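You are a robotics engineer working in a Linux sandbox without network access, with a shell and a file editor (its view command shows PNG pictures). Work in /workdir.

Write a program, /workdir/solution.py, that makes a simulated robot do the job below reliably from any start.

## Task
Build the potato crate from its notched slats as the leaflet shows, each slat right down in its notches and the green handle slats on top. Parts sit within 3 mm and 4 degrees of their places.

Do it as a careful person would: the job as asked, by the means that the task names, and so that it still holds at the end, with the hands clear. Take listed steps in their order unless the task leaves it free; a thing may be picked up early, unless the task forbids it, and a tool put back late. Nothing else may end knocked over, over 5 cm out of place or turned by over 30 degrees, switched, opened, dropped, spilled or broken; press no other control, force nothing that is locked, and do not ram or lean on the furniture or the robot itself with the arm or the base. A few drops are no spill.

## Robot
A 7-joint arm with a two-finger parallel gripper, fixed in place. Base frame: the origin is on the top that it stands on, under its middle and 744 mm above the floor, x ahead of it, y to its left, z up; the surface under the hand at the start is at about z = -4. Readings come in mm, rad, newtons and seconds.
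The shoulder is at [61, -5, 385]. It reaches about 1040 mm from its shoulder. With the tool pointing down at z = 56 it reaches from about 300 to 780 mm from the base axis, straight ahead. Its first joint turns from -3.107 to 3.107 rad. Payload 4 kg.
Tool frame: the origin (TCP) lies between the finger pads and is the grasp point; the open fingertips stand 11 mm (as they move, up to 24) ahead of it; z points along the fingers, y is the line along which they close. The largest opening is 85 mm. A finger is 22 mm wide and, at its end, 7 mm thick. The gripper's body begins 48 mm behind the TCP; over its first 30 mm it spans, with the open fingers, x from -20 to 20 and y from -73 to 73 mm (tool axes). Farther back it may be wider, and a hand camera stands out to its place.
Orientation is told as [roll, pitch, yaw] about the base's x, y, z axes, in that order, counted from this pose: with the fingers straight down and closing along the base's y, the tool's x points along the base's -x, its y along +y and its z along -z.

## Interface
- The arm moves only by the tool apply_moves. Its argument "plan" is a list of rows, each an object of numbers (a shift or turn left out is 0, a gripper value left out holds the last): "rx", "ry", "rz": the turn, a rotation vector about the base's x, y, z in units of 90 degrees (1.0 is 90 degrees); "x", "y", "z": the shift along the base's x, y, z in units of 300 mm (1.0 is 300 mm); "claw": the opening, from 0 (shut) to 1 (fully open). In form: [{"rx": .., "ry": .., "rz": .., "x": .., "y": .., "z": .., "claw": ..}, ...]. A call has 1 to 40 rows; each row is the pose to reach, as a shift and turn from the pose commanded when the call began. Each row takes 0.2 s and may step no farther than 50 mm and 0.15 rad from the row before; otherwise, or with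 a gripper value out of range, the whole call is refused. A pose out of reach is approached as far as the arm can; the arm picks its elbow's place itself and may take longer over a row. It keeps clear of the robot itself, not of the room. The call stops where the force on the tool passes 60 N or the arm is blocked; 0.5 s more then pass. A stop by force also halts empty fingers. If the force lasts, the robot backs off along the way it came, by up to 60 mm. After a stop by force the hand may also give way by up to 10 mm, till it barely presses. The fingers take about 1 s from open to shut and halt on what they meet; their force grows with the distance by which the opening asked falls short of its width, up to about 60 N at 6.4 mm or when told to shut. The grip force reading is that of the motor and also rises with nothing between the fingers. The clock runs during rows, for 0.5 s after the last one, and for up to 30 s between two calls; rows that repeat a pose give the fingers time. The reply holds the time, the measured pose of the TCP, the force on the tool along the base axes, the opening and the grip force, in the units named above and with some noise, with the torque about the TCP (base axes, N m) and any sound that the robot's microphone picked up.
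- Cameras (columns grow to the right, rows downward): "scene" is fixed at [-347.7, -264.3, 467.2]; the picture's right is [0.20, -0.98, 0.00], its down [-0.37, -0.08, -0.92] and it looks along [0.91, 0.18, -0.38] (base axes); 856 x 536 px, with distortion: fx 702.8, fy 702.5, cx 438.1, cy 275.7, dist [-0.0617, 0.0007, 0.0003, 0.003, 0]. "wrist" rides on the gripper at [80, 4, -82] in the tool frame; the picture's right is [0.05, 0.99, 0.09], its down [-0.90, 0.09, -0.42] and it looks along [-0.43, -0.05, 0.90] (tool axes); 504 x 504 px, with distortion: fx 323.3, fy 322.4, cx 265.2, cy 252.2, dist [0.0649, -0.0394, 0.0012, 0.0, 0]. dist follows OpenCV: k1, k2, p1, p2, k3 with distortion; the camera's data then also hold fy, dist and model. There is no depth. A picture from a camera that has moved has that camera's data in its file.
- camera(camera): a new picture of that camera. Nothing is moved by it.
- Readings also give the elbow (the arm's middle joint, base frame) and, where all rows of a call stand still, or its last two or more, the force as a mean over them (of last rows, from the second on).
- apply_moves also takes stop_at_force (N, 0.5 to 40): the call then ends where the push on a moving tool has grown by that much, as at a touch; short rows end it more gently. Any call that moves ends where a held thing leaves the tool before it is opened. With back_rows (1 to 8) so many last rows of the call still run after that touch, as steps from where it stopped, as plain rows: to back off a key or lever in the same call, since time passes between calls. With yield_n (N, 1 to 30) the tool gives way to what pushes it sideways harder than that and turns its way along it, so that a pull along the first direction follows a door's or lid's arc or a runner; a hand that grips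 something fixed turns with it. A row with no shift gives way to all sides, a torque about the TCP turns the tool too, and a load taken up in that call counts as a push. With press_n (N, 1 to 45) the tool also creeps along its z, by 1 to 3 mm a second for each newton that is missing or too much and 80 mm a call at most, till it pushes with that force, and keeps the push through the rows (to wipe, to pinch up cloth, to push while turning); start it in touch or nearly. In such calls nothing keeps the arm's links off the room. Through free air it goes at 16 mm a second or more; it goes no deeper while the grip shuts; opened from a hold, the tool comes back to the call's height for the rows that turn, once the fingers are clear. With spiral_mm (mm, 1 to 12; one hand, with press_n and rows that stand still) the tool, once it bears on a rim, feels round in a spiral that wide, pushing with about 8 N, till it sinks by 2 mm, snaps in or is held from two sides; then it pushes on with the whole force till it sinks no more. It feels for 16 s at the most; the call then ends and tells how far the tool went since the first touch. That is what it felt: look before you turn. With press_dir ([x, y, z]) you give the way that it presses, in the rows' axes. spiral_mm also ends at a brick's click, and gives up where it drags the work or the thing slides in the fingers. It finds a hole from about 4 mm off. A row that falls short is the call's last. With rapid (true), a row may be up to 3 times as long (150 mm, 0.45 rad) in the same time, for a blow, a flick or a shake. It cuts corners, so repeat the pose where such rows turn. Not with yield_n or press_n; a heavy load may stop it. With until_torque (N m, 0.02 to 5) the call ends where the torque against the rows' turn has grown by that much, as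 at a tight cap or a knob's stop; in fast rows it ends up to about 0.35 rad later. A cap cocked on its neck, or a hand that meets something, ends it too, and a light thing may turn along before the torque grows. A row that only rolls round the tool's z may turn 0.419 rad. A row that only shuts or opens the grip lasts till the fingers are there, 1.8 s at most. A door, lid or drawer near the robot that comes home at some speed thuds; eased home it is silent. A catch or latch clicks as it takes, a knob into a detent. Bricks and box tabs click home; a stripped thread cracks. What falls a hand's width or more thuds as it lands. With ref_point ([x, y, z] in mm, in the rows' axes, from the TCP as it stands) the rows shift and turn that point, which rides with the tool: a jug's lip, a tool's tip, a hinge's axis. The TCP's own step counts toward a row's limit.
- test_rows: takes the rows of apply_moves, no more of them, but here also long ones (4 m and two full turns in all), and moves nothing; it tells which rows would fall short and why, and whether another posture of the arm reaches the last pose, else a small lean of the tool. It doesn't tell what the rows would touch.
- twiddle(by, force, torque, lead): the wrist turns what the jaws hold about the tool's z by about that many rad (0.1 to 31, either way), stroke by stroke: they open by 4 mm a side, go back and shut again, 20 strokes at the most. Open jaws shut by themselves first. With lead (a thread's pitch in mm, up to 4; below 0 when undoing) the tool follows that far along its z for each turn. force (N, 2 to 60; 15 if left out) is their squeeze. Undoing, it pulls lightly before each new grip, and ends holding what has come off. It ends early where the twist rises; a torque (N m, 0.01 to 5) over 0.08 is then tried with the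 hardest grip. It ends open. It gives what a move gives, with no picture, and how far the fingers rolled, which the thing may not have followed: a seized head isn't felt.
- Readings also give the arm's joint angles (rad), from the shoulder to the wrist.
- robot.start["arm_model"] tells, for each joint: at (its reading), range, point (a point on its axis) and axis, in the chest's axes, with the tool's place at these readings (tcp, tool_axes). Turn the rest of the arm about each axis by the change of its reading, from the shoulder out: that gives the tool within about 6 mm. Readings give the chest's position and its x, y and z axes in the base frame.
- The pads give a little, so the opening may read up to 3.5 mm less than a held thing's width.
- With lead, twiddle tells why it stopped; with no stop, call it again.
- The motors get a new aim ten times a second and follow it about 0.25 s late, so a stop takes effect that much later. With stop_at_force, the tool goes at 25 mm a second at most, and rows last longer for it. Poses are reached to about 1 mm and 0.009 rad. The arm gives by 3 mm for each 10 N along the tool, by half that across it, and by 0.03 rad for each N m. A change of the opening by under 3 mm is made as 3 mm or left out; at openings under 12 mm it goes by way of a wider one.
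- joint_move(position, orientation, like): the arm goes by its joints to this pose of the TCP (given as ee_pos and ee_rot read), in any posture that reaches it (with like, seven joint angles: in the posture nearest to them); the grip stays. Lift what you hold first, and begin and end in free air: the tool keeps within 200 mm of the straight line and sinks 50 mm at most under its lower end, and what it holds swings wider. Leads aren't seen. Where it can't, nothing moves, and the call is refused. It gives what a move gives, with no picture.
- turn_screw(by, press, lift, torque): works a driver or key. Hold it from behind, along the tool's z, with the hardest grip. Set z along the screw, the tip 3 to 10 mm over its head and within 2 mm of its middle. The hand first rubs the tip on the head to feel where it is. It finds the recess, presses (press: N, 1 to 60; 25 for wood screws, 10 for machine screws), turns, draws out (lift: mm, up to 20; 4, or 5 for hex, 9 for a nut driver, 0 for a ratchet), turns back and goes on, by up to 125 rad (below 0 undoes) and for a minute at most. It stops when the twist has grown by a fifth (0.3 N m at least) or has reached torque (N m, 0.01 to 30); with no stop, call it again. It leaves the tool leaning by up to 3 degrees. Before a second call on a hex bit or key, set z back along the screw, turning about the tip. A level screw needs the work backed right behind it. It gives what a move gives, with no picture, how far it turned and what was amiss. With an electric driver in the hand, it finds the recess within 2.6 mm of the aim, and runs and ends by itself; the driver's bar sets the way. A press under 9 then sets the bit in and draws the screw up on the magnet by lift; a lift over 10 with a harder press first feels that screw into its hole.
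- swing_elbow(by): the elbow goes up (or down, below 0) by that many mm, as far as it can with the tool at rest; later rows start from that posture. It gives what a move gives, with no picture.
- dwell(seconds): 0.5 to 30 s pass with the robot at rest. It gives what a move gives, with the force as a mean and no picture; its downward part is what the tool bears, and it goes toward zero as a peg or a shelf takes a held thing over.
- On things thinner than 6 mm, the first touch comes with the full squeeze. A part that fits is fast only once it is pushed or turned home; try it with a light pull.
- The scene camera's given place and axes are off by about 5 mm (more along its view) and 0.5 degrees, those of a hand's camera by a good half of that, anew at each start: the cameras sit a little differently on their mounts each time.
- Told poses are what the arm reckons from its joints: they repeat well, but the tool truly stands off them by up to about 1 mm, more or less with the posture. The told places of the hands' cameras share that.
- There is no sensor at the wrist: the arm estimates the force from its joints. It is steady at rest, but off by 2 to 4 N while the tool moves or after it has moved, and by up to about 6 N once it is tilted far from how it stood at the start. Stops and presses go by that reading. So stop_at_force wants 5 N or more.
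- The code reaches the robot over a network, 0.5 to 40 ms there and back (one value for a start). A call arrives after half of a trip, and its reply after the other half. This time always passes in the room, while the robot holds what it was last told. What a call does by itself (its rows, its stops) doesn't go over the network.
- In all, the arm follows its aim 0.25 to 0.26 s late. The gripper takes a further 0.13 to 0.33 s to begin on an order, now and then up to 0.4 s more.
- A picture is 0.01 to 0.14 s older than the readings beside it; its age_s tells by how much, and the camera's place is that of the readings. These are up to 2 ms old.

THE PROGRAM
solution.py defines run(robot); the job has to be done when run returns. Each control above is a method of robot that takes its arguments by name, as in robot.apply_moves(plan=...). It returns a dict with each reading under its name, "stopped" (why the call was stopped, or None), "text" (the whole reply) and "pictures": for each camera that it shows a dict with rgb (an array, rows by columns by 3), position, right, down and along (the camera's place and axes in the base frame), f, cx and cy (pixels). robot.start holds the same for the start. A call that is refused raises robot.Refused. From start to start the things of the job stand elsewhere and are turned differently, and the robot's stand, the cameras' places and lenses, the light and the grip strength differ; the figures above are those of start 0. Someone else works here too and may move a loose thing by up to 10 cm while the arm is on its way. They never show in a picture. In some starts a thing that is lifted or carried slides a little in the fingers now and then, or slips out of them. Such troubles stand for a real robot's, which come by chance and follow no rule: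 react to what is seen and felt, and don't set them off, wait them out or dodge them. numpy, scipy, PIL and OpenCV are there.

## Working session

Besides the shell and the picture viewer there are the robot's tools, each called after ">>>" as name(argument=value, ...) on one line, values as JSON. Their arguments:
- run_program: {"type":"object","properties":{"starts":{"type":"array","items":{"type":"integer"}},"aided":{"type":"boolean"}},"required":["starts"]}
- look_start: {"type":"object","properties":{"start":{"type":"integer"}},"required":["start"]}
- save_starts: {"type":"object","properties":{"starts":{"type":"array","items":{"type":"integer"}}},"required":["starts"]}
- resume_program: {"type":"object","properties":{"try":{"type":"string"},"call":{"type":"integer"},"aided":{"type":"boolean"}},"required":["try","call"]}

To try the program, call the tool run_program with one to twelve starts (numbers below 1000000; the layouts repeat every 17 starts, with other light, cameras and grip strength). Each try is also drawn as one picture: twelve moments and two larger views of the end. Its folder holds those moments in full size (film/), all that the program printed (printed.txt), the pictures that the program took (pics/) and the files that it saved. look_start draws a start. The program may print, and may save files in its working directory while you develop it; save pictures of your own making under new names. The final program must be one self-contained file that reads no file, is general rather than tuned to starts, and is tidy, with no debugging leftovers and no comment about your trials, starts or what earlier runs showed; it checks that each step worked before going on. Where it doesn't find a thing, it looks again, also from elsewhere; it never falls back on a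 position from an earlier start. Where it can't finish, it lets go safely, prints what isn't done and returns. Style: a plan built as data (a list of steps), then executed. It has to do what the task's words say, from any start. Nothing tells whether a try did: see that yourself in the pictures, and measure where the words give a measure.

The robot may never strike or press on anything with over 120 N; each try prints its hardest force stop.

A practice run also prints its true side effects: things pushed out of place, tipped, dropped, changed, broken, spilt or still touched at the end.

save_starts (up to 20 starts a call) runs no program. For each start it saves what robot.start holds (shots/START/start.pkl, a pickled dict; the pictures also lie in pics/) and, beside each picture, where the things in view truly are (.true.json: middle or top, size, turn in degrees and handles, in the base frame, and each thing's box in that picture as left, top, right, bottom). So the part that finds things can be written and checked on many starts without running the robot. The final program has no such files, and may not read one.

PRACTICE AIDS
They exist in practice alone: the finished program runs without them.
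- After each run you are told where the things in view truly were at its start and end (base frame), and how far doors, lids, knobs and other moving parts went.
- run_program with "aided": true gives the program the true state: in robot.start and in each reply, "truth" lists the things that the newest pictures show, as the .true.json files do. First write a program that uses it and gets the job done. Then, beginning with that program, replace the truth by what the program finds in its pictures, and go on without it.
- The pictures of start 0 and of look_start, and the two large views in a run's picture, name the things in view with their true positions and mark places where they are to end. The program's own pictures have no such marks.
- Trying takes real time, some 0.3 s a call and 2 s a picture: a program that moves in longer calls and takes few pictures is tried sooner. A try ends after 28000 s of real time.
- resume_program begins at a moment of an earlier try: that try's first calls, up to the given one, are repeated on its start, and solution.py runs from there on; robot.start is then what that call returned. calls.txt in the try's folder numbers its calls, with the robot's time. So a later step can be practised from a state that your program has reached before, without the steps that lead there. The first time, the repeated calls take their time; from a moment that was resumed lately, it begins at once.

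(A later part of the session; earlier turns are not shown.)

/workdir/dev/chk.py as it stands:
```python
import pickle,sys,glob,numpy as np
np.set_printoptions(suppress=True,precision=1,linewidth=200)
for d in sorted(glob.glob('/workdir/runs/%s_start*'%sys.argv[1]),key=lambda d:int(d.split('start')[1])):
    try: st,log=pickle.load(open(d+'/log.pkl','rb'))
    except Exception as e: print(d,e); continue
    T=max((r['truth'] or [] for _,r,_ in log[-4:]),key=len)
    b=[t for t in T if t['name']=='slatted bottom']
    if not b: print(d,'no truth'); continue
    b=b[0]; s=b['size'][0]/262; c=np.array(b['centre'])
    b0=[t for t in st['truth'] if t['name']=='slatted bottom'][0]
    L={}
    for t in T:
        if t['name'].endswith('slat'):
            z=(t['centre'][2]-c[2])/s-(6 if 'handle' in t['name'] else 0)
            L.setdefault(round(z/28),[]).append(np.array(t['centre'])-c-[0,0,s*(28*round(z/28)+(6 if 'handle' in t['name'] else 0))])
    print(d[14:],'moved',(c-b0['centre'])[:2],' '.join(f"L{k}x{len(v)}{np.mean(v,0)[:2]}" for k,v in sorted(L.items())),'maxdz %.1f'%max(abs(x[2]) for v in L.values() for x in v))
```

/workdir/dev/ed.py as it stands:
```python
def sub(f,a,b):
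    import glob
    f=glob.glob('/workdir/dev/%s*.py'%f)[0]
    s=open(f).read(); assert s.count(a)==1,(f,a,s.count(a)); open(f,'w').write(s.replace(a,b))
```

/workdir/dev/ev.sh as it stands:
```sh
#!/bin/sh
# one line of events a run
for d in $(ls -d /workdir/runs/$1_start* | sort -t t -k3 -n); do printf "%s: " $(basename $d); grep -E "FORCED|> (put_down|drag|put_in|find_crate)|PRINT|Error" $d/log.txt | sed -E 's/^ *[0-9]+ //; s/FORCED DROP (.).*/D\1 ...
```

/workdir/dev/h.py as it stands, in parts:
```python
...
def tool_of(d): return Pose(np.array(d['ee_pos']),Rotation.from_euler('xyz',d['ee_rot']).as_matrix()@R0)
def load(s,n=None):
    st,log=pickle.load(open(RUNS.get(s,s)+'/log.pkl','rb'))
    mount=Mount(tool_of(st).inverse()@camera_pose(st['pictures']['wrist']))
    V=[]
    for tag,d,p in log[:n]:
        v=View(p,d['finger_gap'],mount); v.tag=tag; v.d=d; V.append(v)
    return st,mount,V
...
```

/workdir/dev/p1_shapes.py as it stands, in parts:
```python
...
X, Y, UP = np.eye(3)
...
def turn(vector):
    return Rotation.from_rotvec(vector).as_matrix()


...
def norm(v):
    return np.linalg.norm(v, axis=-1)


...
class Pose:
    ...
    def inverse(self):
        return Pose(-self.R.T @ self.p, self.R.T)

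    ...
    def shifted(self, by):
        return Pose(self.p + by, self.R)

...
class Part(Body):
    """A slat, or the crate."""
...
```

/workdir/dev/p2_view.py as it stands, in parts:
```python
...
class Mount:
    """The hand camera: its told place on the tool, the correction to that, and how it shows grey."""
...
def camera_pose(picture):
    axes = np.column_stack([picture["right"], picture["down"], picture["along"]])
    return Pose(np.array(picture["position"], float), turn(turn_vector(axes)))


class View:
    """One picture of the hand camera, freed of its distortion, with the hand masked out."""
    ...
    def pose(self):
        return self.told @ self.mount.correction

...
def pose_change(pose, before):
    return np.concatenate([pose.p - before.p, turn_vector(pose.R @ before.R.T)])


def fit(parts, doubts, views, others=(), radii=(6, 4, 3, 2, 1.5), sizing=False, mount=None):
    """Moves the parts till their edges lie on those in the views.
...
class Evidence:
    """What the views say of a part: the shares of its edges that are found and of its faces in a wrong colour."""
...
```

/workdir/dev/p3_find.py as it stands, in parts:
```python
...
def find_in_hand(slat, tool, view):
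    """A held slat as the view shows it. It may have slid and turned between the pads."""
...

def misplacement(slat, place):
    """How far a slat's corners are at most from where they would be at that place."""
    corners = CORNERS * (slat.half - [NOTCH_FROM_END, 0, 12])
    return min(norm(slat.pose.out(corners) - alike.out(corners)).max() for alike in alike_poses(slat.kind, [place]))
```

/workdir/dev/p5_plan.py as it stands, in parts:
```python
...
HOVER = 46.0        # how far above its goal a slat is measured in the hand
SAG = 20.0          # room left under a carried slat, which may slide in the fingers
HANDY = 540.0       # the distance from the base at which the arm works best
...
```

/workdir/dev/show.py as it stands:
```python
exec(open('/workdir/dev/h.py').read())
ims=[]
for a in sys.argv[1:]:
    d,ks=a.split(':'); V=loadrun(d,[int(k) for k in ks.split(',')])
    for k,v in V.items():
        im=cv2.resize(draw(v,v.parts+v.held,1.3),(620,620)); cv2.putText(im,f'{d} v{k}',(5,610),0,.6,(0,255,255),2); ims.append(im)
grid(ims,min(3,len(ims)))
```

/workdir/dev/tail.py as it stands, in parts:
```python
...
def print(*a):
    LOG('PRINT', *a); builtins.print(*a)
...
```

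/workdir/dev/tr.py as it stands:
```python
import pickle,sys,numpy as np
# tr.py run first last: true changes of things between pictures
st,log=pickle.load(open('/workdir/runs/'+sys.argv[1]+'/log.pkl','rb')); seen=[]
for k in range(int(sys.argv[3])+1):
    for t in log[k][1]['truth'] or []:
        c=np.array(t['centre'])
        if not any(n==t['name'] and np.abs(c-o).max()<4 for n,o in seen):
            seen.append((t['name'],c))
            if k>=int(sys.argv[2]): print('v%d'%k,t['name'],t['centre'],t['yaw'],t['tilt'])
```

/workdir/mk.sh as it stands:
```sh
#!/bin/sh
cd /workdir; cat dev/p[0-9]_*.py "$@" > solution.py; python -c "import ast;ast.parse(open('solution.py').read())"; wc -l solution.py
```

```bash
cd /workdir && dev/ev.sh 027 | grep . ; python dev/chk.py 027 | cut -c1-160; for d in runs/027_start*; do echo $d; awk '/> pick Move\(slat=handle/{p=1; match($0,/lean[^]]*\]/); printf "  %s",substr($0,RSTART,RLENGTH)} p&&/apply 1 /{match($0,/gap [0-9.]+/); g=substr($0,RSTART,RLENGTH)} p&&/< measure_load/{gsub(/array|\(|\)| +/," "); match($0,/measure_load.*nominal/); print " ",g,substr($0,RSTART+12,RLENGTH-21); p=0}' $d/log.txt; done;  n=$(grep -n "does not go into" runs/027_start224/log.txt | head -1 | cut -d: -f1); sed -n "$((n-88)),$((n-56))p" runs/027_start224/log.txt | sed -E 's/ q \[[^]]*\]//; s/: the force on.*//' | grep -v "^ *[0-9]* > measure_load" | cut -c1-200
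```

```text
027_start212: 10xi The crate is built. 
027_start216: 10xi The crate is built. 
027_start217: 10xi The crate is built. 
027_start218: 10xi The crate is built. 
027_start219: 10xi The crate is built. 
027_start220: 5xi s 6xi The crate is built. 
027_start224: 9xi [the slat does not go into its notches] aside21 2xi The crate is built. 
027_start232: 10xi The crate is built. 
027_start212 moved [0. 0.] L1x2[0. 0.] L2x2[0.5 0.5] L3x2[ 0.  -0.5] L4x2[ 0.5 -0.5] L5x2[ 1.  -0.5] maxdz 0.5
027_start216 moved [ 4. -1.] L1x2[-0.5  0. ] L2x2[0.5 0. ] L3x2[ 0.5 -1. ] L4x2[ 0.5 -1. ] L5x2[ 0.5 -1. ] maxdz 0.5
027_start217 moved [ 1. -1.] L1x2[ 0.  -0.5] L2x2[ 0.  -0.5] L3x2[ 0.  -0.5] L4x2[ 0. -1.] L5x2[ 0. -1.] maxdz 0.7
027_start218 moved [ 1. -1.] L1x2[ 0.  -0.5] L2x2[ 0.5 -0.5] L3x2[ 0.5 -1. ] L4x2[ 0.5 -0.5] L5x2[ 1. -1.] maxdz 0.9
027_start219 moved [0. 1.] L1x2[0.5 0. ] L2x2[1.  0.5] L3x2[1. 1.] L4x2[1. 1.] L5x2[1. 1.] maxdz 0.9
027_start220 moved [1. 1.] L1x2[ 0.  -0.5] L2x2[0. 0.] L3x2[0.5 0. ] L4x2[0. 0.] L5x2[0.  0.5] maxdz 0.6
027_start224 moved [0. 0.] L1x2[0. 0.] L2x2[0. 0.] L3x2[0.  0.5] L4x2[0.  0.5] L5x2[0. 0.] maxdz 0.5
027_start232 moved [-1.  1.] L1x2[-0.5  0.5] L2x2[-0.5  1. ] L3x2[-1.  1.] L4x2[-1.5  1. ] L5x2[-1.5  1.5] maxdz 0.6
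runs/027_start212
  lean0.28 pitch0.00 tcp[34.  0. 23.]  gap 14.8     [-34.27, 0.4 , 22.09] ,   [-0. , 0.2, -0.5] ,
  lean0.00 pitch0.00 tcp[12.  0. 20.]  gap 14.4     [12.07, -0.1 , 19.24] ,   [0., 0., 0.] ,
runs/027_start216
  lean-0.21 pitch0.00 tcp[34.  0. 21.]  gap 14.4     [33.7 , 0.55, 20.83] ,   [-0.1, -0. , 0.5] ,
  lean-0.35 pitch0.00 tcp[34.  0. 23.]  gap 14.4     [34.21, 0.37, 22.52] ,   [-0.1, -0.1, -0. ] ,
runs/027_start217
  lean-0.21 pitch0.00 tcp[34.  0. 21.]  gap 14.5     [33.47, -0.04, 21.51] ,   [ 0. , -0.3, 0. ] ,
  lean-0.28 pitch0.00 tcp[34.  0. 22.]  gap 14.5     [33.87, 0.35, 22.25] ,   [-0.1, -0.4, 0.3] ,
runs/027_start218
  lean0.28 pitch0.00 tcp[34.  0. 23.]  gap 14.8     [-35.09, 0.43, 24.11] ,   [-0. , -1. , -0.7] ,
  lean0.00 pitch0.00 tcp[12.  0. 19.]  gap 14.4     [-11.92, 0.35, 18.84] ,   [-0.1, 0.1, -0.1] ,
runs/027_start219
  lean-0.21 pitch0.00 tcp[34.  0. 20.]  gap 13.6     [33.49, -0.07, 20.74] ,   [ 0.1, -0.7, 0.2] ,
  lean-0.28 pitch0.00 tcp[34.  0. 21.]  gap 13.6     [34. , -0.06, 19.55] ,   [ 0.1, -0.6, 0.5] ,
runs/027_start220
  lean0.28 pitch0.00 tcp[34.  0. 23.]  gap 14.9     [-34.39, 0.47, 21.23] ,   [-0.1, -1.5, -0.3] ,
  lean0.00 pitch0.00 tcp[12.  0. 19.]  gap 13.9     [-12.27, 0.11, 19.44] ,   [-0. , -0.3, -0.1] ,
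runs/027_start224
  lean-0.07 pitch0.00 tcp[12.  0. 18.]  gap 13.1     [-12.03, -0.2 , 18.37] ,   [ 0.1, -0.1, 0.1] ,
  lean0.00 pitch0.00 tcp[12.  0. 17.]  gap 13.4     [-11.76, -0.2 , 16.36] ,   [ 0.1, 0.2, -0. ] ,
  lean-0.21 pitch0.00 tcp[34.  0. 20.]  gap 13.4     [-34.14, -0.46, 19.3 ] ,   [0.1, 0.6, 0.3] ,
runs/027_start232
  lean0.21 pitch0.00 tcp[34.  0. 22.]  gap 14.4     [-34.41, -0.04, 19.25] ,   [ 0.1, -0. , -0.2] ,
  lean0.00 pitch0.00 tcp[12.  0. 19.]  gap 14.0     [-12.15, 0.18, 18.05] ,   [-0.1, -0.2, 0. ] ,
   27     #199 picture v59
   27     #200 apply 9 [424.2, 46.3, 238.6] F [ 1.  1. -1.] gap 84.8 t 342.6  
   27     #201 picture v60
   27 > review [v57, v58, v59, v60] handle[432.4 144.2  32.9] yaw-138.9 up[ 0.   -0.01  1.  ]
   27   refit handle [ 0.1 -0.  -0. ] (handle[432.5 144.2  32.9] yaw-139.0 up[-0.   -0.01  1.  ], <n307 e0.83 x0.81 c0.02>)
   27 < review []
   27 < examine [v57, v58, v59, v60]
   27 > put_in Move(slat=handle[432.5 144.2  32.9] yaw-139.0 up[-0.   -0.01  1.  ], grip=faces1 lean-0.07 pitch0.00 tcp[12.  0. 18.] open33 cost0.6, way_out=[array([ 0.,  0., 20.])], goal=P[463.4 -35.
   27 > pick Move(slat=handle[432.5 144.2  32.9] yaw-139.0 up[-0.   -0.01  1.  ], grip=faces1 lean-0.07 pitch0.00 tcp[12.  0. 18.] open33 cost0.6, way_out=[array([ 0.,  0., 20.])], goal=P[463.4 -35.  
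   27     #202 apply 1 [423.9, 46.1, 238.5] F [ 0.  0. -2.] gap 33.3 t 344.4  
   27     #203 apply 11 [438.9, 155.6, 104.9] F [-0. -0.  1.] gap 33.3 t 347.1  
   27     #204 picture v61
   27   refit handle [ 0.1 -0.1  0. ] (handle[432.6 144.1  32.9] yaw-139.0 up[-0.   -0.01  1.  ], <n360 e0.85 x0.82 c0.02>)
   27     #205 apply 7 [440.8, 153.0, 51.7] F [-1.  1. -0.] gap 33.3 t 350.1  
   27     #206 apply 1 [440.4, 152.9, 51.9] F [-1.  1. -0.] gap 13.1 t 351.8  
   27     #207 apply 19 [472.3, -43.6, 231.6] F [-1.  0. -0.] gap 13.4 t 356.2  
   27     #208 picture v62
   27 < measure_load (array([-12.03,  -0.2 ,  18.37]), array([ 0.1, -0.1,  0.1]), 'nominal', array([-12.  ,   0.  ,  17.98]), <n300 e0.80 x0.64 c0.00>, crate[534.5  41.4   5.1] yaw-133.1 up[-0.  0.  1
   27 > sink_in P[463.4 -34.6 168.4]
   27     #209 apply 1 [471.8, -42.3, 219.4] F [-2.  1. 10.] gap 13.4 t 357.1  
   27     #210 apply 10 [473.2, -42.9, 216.3] F [-2.  1.  0.] gap 13.4 t 358.4 stopped in row 4
   27     #211 apply 1 [472.6, -42.2, 219.1] F [-2.  1.  3.] gap 13.4 t 359.1  
   27     #212 picture v63
   27 < measure_load (array([-14.52,  -0.54,  25.72]), array([ 0.1, -3.7, -0.1]), 'nominal', array([-12.  ,   0.  ,  17.98]), <n278 e0.78 x0.58 c0.00>, crate[534.5  41.5   5.1] yaw-133.1 up[-0.  0.  1
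   27 < sink_in False
   27     #213 apply 2 [472.6, -43.0, 242.9] F [-0.  0. -1.] gap 13.4 t 360.1  
   27     #214 picture v64
   27 < measure_load (array([-14.86,  -0.6 ,  26.02]), array([ 0.2, -4.5, -0.5]), 'nominal', array([-12.  ,   0.  ,  17.98]), <n310 e0.80 x0.68 c0.00>, crate[534.4  41.5   5. ] yaw-133.1 up[-0.  0.  1
   27 > sink_in P[463.4 -34.4 168.3]
   27     #215 apply 1 [474.4, -43.8, 221.7] F [-0. -2. -1.] gap 13.4 t 361.1  
```

```bash
cd /workdir && python dev/tr.py 027_start224 50 85; python dev/show.py 027_start224:60,62,63; n=$(grep -n "does not go into" runs/027_start224/log.txt | head -1 | cut -d: -f1); sed -n "$((n-55)),$((n+22))p" runs/027_start224/log.txt | sed -E 's/ q \[[^]]*\]//; s/: the force on.*//; s/, .nominal.*//' | grep  "stopped\|< measure_load\|put_down\|release" | cut -c1-150
```

```text
v50 long slat [586.0, -6.0, 136.0] 47.0 0
v54 long slat [483.0, 88.0, 182.0] 47.0 0
v55 long slat [484.0, 89.0, 136.0] 47.0 0
v62 handle slat [466.0, -37.0, 200.0] 137.0 10
v63 handle slat [465.0, -35.0, 188.0] 137.0 8
v64 handle slat [466.0, -36.0, 211.0] 137.0 8
v67 handle slat [468.0, -38.0, 182.0] 137.0 4
v68 handle slat [469.0, -38.0, 205.0] 136.0 5
v69 handle slat [464.0, -33.0, 173.0] 136.0 3
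v74 handle slat [425.0, 361.0, 62.0] -139.0 4
v75 handle slat [424.0, 360.0, 21.0] -140.0 0
v82 handle slat [464.0, -35.0, 216.0] 137.0 1
v83 handle slat [465.0, -35.0, 169.0] 137.0 0
   27     #216 apply 8 [474.9, -43.9, 218.1] F [-1.  0.  0.] gap 13.4 t 362.4 stopped in row 4
   27 < measure_load (array([-14.89,  -0.81,  25.78]), array([ 0.2, -4.8, -0.6])
   27 < measure_load (array([-14.53,  -1.15,  26.21]), array([ 0.3, -4.6, -0.6])
   27     #222 apply 9 [477.2, -45.7, 211.0] F [-1. -1.  2.] gap 13.4 t 366.8 stopped in row 6
   27 < measure_load (array([-14.81,  -0.94,  25.79]), array([ 0.3, -5. , -0.6])
   27 < measure_load (array([-14.93,  -0.73,  25.27]), array([ 0.2, -5.1, -0.6])
   27     #228 apply 9 [473.1, -42.2, 203.0] F [-1.  0.  2.] gap 13.4 t 371.6 stopped in row 9
   27 < measure_load (array([-14.5 ,  -0.88,  25.94]), array([ 0.2, -4.7, -0.6])
   28 < measure_load (array([-14.55,  -1.11,  26.13]), array([ 0.3, -5. , -0.6])
   28     #234 apply 9 [476.3, -42.0, 217.1] F [-1.  2.  0.] gap 13.4 t 375.7 stopped in row 5
   28 < measure_load (array([-14.52,  -1.1 ,  24.01]), array([ 0.3, -4.9, -0.6])
   28 < measure_load (array([-14.45,  -1.07,  24.81]), array([ 0.3, -4.8, -0.6])
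   28     #240 apply 8 [473.1, -45.3, 217.8] F [-1.  0.  0.] gap 13.4 t 379.6 stopped in row 4
   28 < measure_load (array([-14.39,  -0.93,  25.39]), array([ 0.3, -4.7, -0.6])
   29 > put_down P[424.5 358.5  21.2]
   29 < measure_load (array([-14.88,  -0.58,  25.68]), array([ 0.2, -5.1, -0.5])
   29     #250 apply 22 [435.4, 368.5, 54.5] F [-1. -1.  2.] gap 13.4 t 396.4 stopped in row 12
   29 > release
   29 < release handle[424.5 358.7  31. ] yaw-139.2 up[0.01 0.   1.  ]
```

View /tmp/m.png

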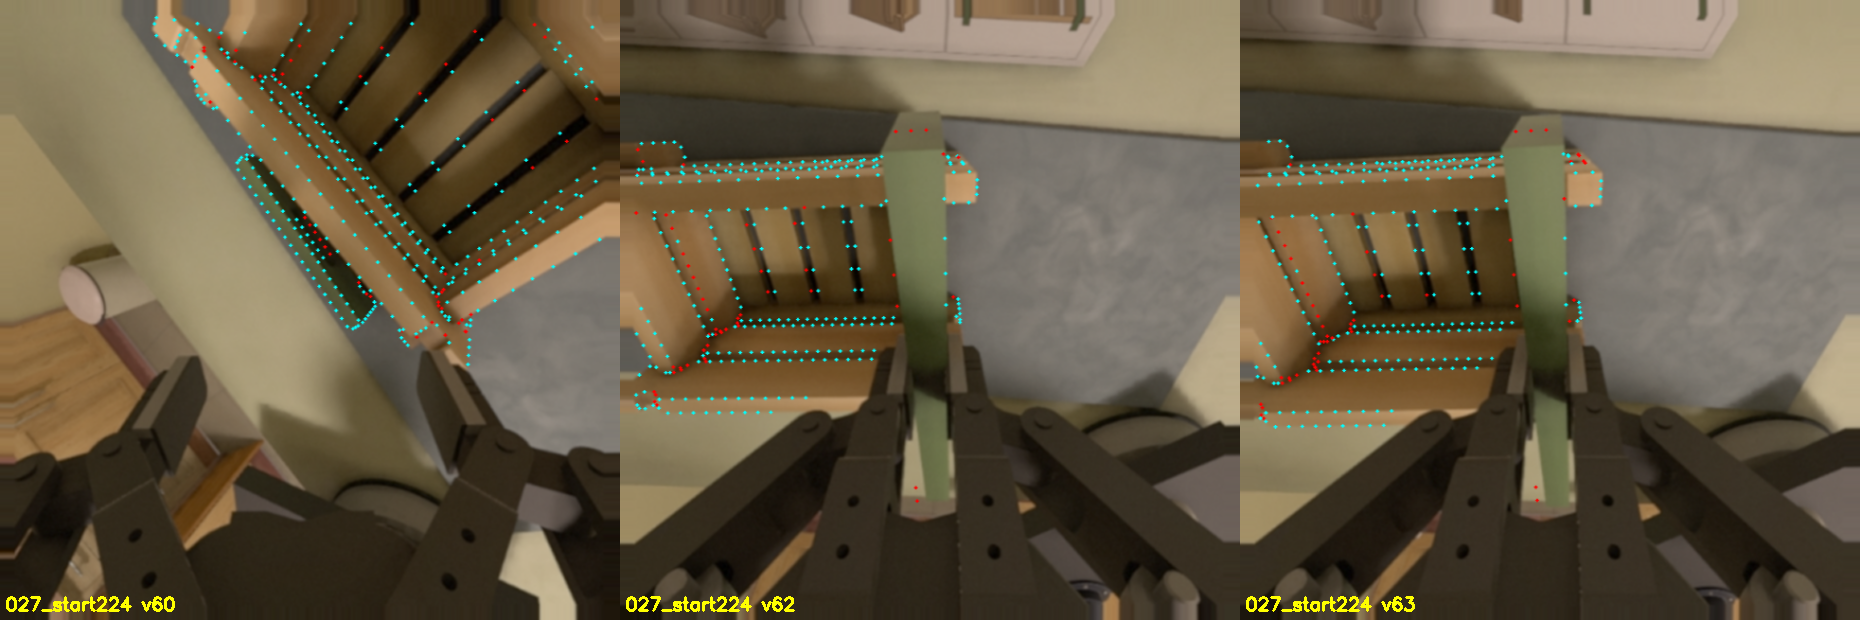

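```bash
cd /workdir && cat > dev/t14.py <<'EOF'
# collects the in-hand pictures that have a truth
exec(open('/workdir/dev/h.py').read())
out=[]
for d in sorted(glob.glob('/workdir/runs/0[12][0-9]_start*')):
    try: st,log=pickle.load(open(d+'/log.pkl','rb'))
    except Exception: continue
    if not log or not isinstance(log[0][0],dict): continue
    told=tool_of(st).inverse()@camera_pose(st['pictures']['wrist'])
    for k,(s,r,p) in enumerate(log):
        if s.get('load') and r.get('truth') and not log[k-1][0].get('load'):
            tool=tool_of(r); held=tool@Pose(*s['load'][1:]).inverse()
            T=[t for t in r['truth'] if t['name'].startswith(s['load'][0])]
            if not T: continue
            t=min(T,key=lambda t:norm(np.array(t['centre'])-held.p))
            if norm(np.array(t['centre'])-held.p)<45:
                out.append((os.path.basename(d)+':%d'%k,(told.p,told.R),s['corr'],s['grey'],p,r['finger_gap'],(tool.p,tool.R),s['load'][0],(held.p,held.R),s['parts'][0][3],t))
pickle.dump(out,open('/tmp/inhand.pkl','wb')); print(len(out), out[0][-1])
EOF
OMP_NUM_THREADS=1 python dev/t14.py
cat > dev/t15.py <<'EOF'
exec(open('/workdir/dev/h.py').read())
if len(sys.argv)>2: exec(open(sys.argv[2]).read())
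import multiprocessing as mp
D=pickle.load(open('/tmp/inhand.pkl','rb'))
def one(i):
    name,told,corr,grey,p,gap,tool,kind,held,sc,t=D[i]
    m=Mount(Pose(*told)); m.correction=Pose(*corr); m.grey=grey
    v=View(p,gap,m); s=Part(kind,Pose(*held),sc); t0=time.process_time(); f=find_in_hand(s,Pose(*tool),v) or s
    tilt=lambda q:np.degrees(np.arccos(np.clip(abs(q.pose.R[2,2]),0,1))); tt=min(t['tilt'],180-t['tilt'])
    return name,kind,gap>25,np.array(t['centre'])-s.pose.p,tt-tilt(s),np.array(t['centre'])-f.pose.p,tt-tilt(f),Evidence(f,[v],tolerance=.5).edges,time.process_time()-t0,np.degrees(pose_change(f.pose,s.pose)[3:]@s.pose.R)
R=mp.Pool(2).map(one,range(len(D))); pickle.dump(R,open(sys.argv[1],'wb'))
for lab,sel in (('plain',lambda r:not r[2] and r[1]!='handle'),('handle',lambda r:not r[2] and r[1]=='handle'),('edge',lambda r:r[2])):
    Q=[r for r in R if sel(r)]; e=np.array([norm(r[5]) for r in Q]); a=np.array([abs(r[6]) for r in Q])
    print(lab,len(Q),'pos',np.percentile(e,[50,90,99,100]),'tilt',np.percentile(a,[50,90,99,100]),'share',np.percentile([r[7] for r in Q],[0,1,10,50]),'t %.2f'%np.mean([r[8] for r in Q]))
for r in R:
    if norm(r[5])>4.2 or abs(r[6])>2.2 or (abs(r[4])>2.5 and not r[2]): print(r[0],r[1],'edge'*r[2],'true',r[3].round(0),round(r[4]),'err',r[5].round(0),round(r[6],1),'share %.2f'%r[7],r[9].round(0))
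EOF
OMP_NUM_THREADS=1 python dev/t15.py /tmp/old.pkl
```

```text
577 {'name': 'handle slat', 'centre': [478.0, -244.0, 70.0], 'size': [186.0, 14.0, 54.0], 'yaw': -34.0, 'tilt': 1, 'foot_top_z': [43.0, 98.0]}
plain 397 pos [1.08 1.93 3.74 6.69] tilt [0.44 0.87 1.67 4.02] share [0.55 0.59 0.7  0.78] t 0.03
handle 92 pos [ 1.07  1.92  9.76 13.58] tilt [0.43 0.83 7.48 9.72] share [0.36 0.43 0.68 0.76] t 0.03
edge 88 pos [ 1.09  1.8   9.25 30.26] tilt [0.17 0.45 0.56 0.59] share [0.04 0.21 0.67 0.78] t 0.04
010_start3:61 handle  true [-2. -2. -1.] 5 err [-2. -2. -2.] 4.5 share 0.65 [0. 1. 0.]
012_start12:31 long  true [ 0. -1. -4.] 3 err [-0. -1. -1.] 1.7 share 0.78 [ 0. -1.  0.]
012_start9:62 handle  true [-0. -0. -3.] 3 err [ 0. -1. -2.] 1.7 share 0.74 [ 0. -1.  0.]
013_start20:150 long edge true [ 1. -2. -2.] 0 err [ 0. -1. 30.] 0.3 share 0.71 [0. 0. 3.]
013_start21:26 long  true [-1.  0. -5.] 3 err [-0.  1. -0.] 1.1 share 0.79 [-0.  2. -0.]
013_start21:85 handle  true [  2.  -1. -18.] 9 err [ 2. -1. -9.] 7.3 share 0.44 [ 0. -2.  0.]
013_start34:16 handle  true [ 1.  1. -6.] 3 err [ 0.  1. -3.] 2.4 share 0.70 [ 0. -0.  0.]
022_start24:122 short  true [ 2. -2. -3.] 1 err [ 2. -2. -6.] 0.6 share 0.73 [-0.  0.  0.]
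022_start27:52 long  true [-0. -1. -3.] 3 err [-0. -0. -1.] 1.2 share 0.80 [ 0. -2.  0.]
022_start27:65 long edge true [ 4. -5. -1.] 0 err [ 4. -5. -1.] 0.2 share 0.04 [0. 0. 0.]
024_start38:135 long  true [ 0. -0. -6.] 4 err [ 1. -0. -3.] 2.7 share 0.74 [-0. -1.  0.]
027_start216:54 long  true [-2. -0. -4.] 3 err [-0.  1.  1.] 0.8 share 0.72 [ 0. -2. -0.]
027_start217:31 long  true [  0.  -0. -16.] 7 err [ 1.  1. -6.] 4.0 share 0.66 [ 0. -3.  0.]
027_start224:62 handle  true [  2.  -2. -14.] 10 err [  3.  -2. -13.] 9.7 share 0.36 [-0.  0. -0.]
027_start232:56 handle  true [ 0. -1. -2.] 0 err [ 0. -0. -5.] -0.4 share 0.73 [-0.  0.  0.]
```

```bash
cd /workdir && cat > /tmp/n1.py <<'EOF'
def find_in_hand(slat, tool, view):
    """A held slat as the view shows it. It may have slid and pivoted between the pads."""
    axes, pads = slat.pose.R, tool.out(8 * UP)
    closing = np.abs(tool.R[:, 1] @ axes) > 0.9
    doubt = np.concatenate([np.where(closing, 0.7, np.where(np.abs(axes[2]) > 0.7, 10, 0.8)),
                            np.where(closing, 0.03, 0.01)])
    judged = []
    for drop, pivot in itertools.product(range(-4, 29, 4), 0.05 * np.arange(-5, 6)):
        slid = slat.pose.shifted(-drop * axes @ (axes[2] * ~closing))
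        guess = replace(slat, pose=Pose(pads, turn(pivot * tool.R[:, 1])) @ slid.shifted(-pads))
        fit([guess], [doubt], [view], radii=(4, 3, 2, 1, 0.7))
        change = pose_change(guess.pose, slat.pose)
        judged.append((Evidence(guess, [view], tolerance=0.5).edges - 0.003 * norm(change[:3]) - 0.3*norm(change[3:]), guess))
    share, best = max(judged, key=first)
    if closing[2]:      # the narrow edges let it pivot easily
        fit([best], [(2, 10, 0.7, 0.1, 0.01, 0.3)], [view], radii=(3, 2, 1.5, 1, 1, 0.7))
    return best if share > 0.35 else slat
EOF
OMP_NUM_THREADS=1 python dev/t15.py /tmp/new.pkl /tmp/n1.py
```

```text
plain 397 pos [1.15 2.15 3.6  6.69] tilt [0.5  1.23 2.39 2.75] share [0.58 0.63 0.71 0.79] t 0.33
handle 92 pos [1.07 1.98 3.34 4.11] tilt [0.47 1.38 2.24 2.57] share [0.62 0.66 0.7  0.77] t 0.31
edge 88 pos [1.07 1.65 2.56 4.15] tilt [0.16 0.45 0.56 0.59] share [0.23 0.56 0.68 0.78] t 0.37
010_start3:61 handle  true [-2. -2. -1.] 5 err [-3. -1. -0.] 2.6 share 0.68 [0. 3. 0.]
010_start4:46 long  true [0. 1. 0.] 0 err [-0.  1. -3.] -2.3 share 0.78 [-0. -2.  0.]
012_start12:31 long  true [ 0. -1. -4.] 3 err [-0. -1. -1.] 1.5 share 0.79 [ 0. -1.  0.]
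012_start9:31 long  true [ 0. -0.  1.] 0 err [-0. -0.  3.] -2.3 share 0.58 [ 0. -2. -0.]
012_start9:62 handle  true [-0. -0. -3.] 3 err [ 0. -1. -2.] 1.7 share 0.74 [ 0. -1.  0.]
013_start21:26 long  true [-1.  0. -5.] 3 err [-0.  1. -0.] 1.0 share 0.80 [-0.  2. -0.]
013_start21:85 handle  true [  2.  -1. -18.] 9 err [-1.  2. -1.] -0.2 share 0.86 [ 0. -9. -0.]
013_start34:16 handle  true [ 1.  1. -6.] 3 err [-0.  0. -0.] 0.3 share 0.74 [ 0. -2.  0.]
022_start24:122 short  true [ 2. -2. -3.] 1 err [ 2. -2. -6.] 0.6 share 0.73 [-0.  0.  0.]
022_start27:52 long  true [-0. -1. -3.] 3 err [-0. -0. -1.] 1.2 share 0.80 [ 0. -2.  0.]
024_start36:144 handle  true [-0. -1. -0.] 0 err [-1. -1.  1.] -2.2 share 0.74 [-0.  2.  0.]
024_start38:135 long  true [ 0. -0. -6.] 4 err [ 1. -0. -3.] 2.7 share 0.74 [-0. -1.  0.]
027_start216:54 long  true [-2. -0. -4.] 3 err [-1.  1.  1.] 0.7 share 0.72 [ 0. -2. -0.]
027_start217:31 long  true [  0.  -0. -16.] 7 err [ 0. -0. -4.] 2.3 share 0.73 [ 0. -5.  0.]
027_start218:42 short  true [ 0.  1. -3.] 0 err [ 0.  1. -0.] -2.4 share 0.75 [ 0. -2.  0.]
027_start219:49 long  true [ 0. -0.  1.] 0 err [ 1. -0. -1.] -2.4 share 0.66 [-0. -3.  0.]
027_start224:62 handle  true [  2.  -2. -14.] 10 err [ 1.  0. -0.] -0.1 share 0.79 [-0. 10.  0.]
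027_start232:46 long  true [ 1. -0. -0.] 0 err [ 1. -0. -6.] -2.6 share 0.83 [-0. -2.  0.]
027_start232:51 long  true [ 1. -1. -4.] 0 err [ 2. -1. -6.] -2.4 share 0.84 [0. 2. 0.]
```

```bash
cd /workdir && cat > /tmp/n1.py <<'EOF'
def find_in_hand(slat, tool, view):
    """A held slat as the view shows it. It may have slid and pivoted between the pads."""
    axes, pads = slat.pose.R, tool.out(8 * UP)
    closing = np.abs(tool.R[:, 1] @ axes) > 0.9
    doubt = np.concatenate([np.where(closing, 0.7, np.where(np.abs(axes[2]) > 0.7, 10, 0.8)),
                            np.where(closing, 0.03, 0.01)])
    judged = []
    for drop, pivot in itertools.product(range(-4, 29, 4), (0, 0.1, -0.1, 0.16, -0.16, 0.23, -0.23, 0.3, -0.3)):
        slid = slat.pose.shifted(-drop * axes @ (axes[2] * ~closing))
        guess = replace(slat, pose=Pose(pads, turn(pivot * tool.R[:, 1])) @ slid.shifted(-pads))
        fit([guess], [doubt], [view], radii=(4, 3, 2, 1, 0.7))
        unlikely = 0.003 * norm(guess.pose.p - slat.pose.p) + 0.4 * abs(pivot)
        judged.append((Evidence(guess, [view], tolerance=0.5).edges - unlikely, guess))
    share, best = max(judged, key=first)
    if closing[2]:      # the narrow edges let it pivot easily
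        fit([best], [(2, 10, 0.7, 0.1, 0.01, 0.3)], [view], radii=(3, 2, 1.5, 1, 1, 0.7))
    return best if share > 0.35 else slat
EOF
OMP_NUM_THREADS=1 python dev/t15.py /tmp/new.pkl /tmp/n1.py
```

```text
plain 397 pos [1.1  2.05 3.6  6.69] tilt [0.43 0.86 1.57 2.75] share [0.55 0.59 0.7  0.79] t 0.26
handle 92 pos [1.03 1.88 3.95 4.11] tilt [0.47 0.85 2.6  4.6 ] share [0.62 0.65 0.7  0.76] t 0.24
edge 88 pos [1.07 1.65 2.57 4.15] tilt [0.16 0.45 0.56 0.59] share [0.23 0.55 0.68 0.78] t 0.29
010_start3:61 handle  true [-2. -2. -1.] 5 err [-2. -2. -3.] 4.6 share 0.66 [0. 1. 0.]
012_start12:31 long  true [ 0. -1. -4.] 3 err [-0. -1. -1.] 1.5 share 0.79 [ 0. -1.  0.]
012_start9:62 handle  true [-0. -0. -3.] 3 err [ 0. -1. -2.] 1.7 share 0.74 [ 0. -1.  0.]
013_start21:26 long  true [-1.  0. -5.] 3 err [-0.  1. -0.] 1.0 share 0.80 [-0.  2. -0.]
013_start21:85 handle  true [  2.  -1. -18.] 9 err [-1.  1.  0.] 0.2 share 0.86 [ 0. -9. -0.]
013_start34:16 handle  true [ 1.  1. -6.] 3 err [ 0.  1. -3.] 2.4 share 0.70 [ 0. -0.  0.]
022_start24:122 short  true [ 2. -2. -3.] 1 err [ 2. -2. -6.] 0.6 share 0.73 [-0.  0.  0.]
022_start27:52 long  true [-0. -1. -3.] 3 err [-0. -0. -1.] 1.2 share 0.80 [ 0. -2.  0.]
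024_start38:135 long  true [ 0. -0. -6.] 4 err [ 1. -0. -3.] 2.7 share 0.74 [-0. -1.  0.]
027_start216:54 long  true [-2. -0. -4.] 3 err [-1.  1.  1.] 0.7 share 0.72 [ 0. -2. -0.]
027_start217:31 long  true [  0.  -0. -16.] 7 err [-0. -1.  0.] -0.1 share 0.74 [-0. -7. -0.]
027_start224:62 handle  true [  2.  -2. -14.] 10 err [1. 0. 0.] 0.2 share 0.76 [-0. 10.  0.]
```

```bash
cd /workdir && python - <<'EOF'
exec(open('/workdir/dev/ed.py').read())
s=open('dev/p3_find.py').read()
a=s.index('def find_in_hand'); b=s.index('def misplacement')
open('dev/p3_find.py','w').write(s[:a]+open('/tmp/n1.py').read()+'\n\n'+s[b:])
sub('p5','SAG = 20.0          # room left under a carried slat, which may slide in the fingers','SAG = 30.0          # room left under a carried slat, which may slide and pivot in the fingers')
EOF
./mk.sh dev/tail.py;  awk 'length>120{print FILENAME": "FNR": "length}' dev/p[0-9]_*.py
```

```text
1763 solution.py
```

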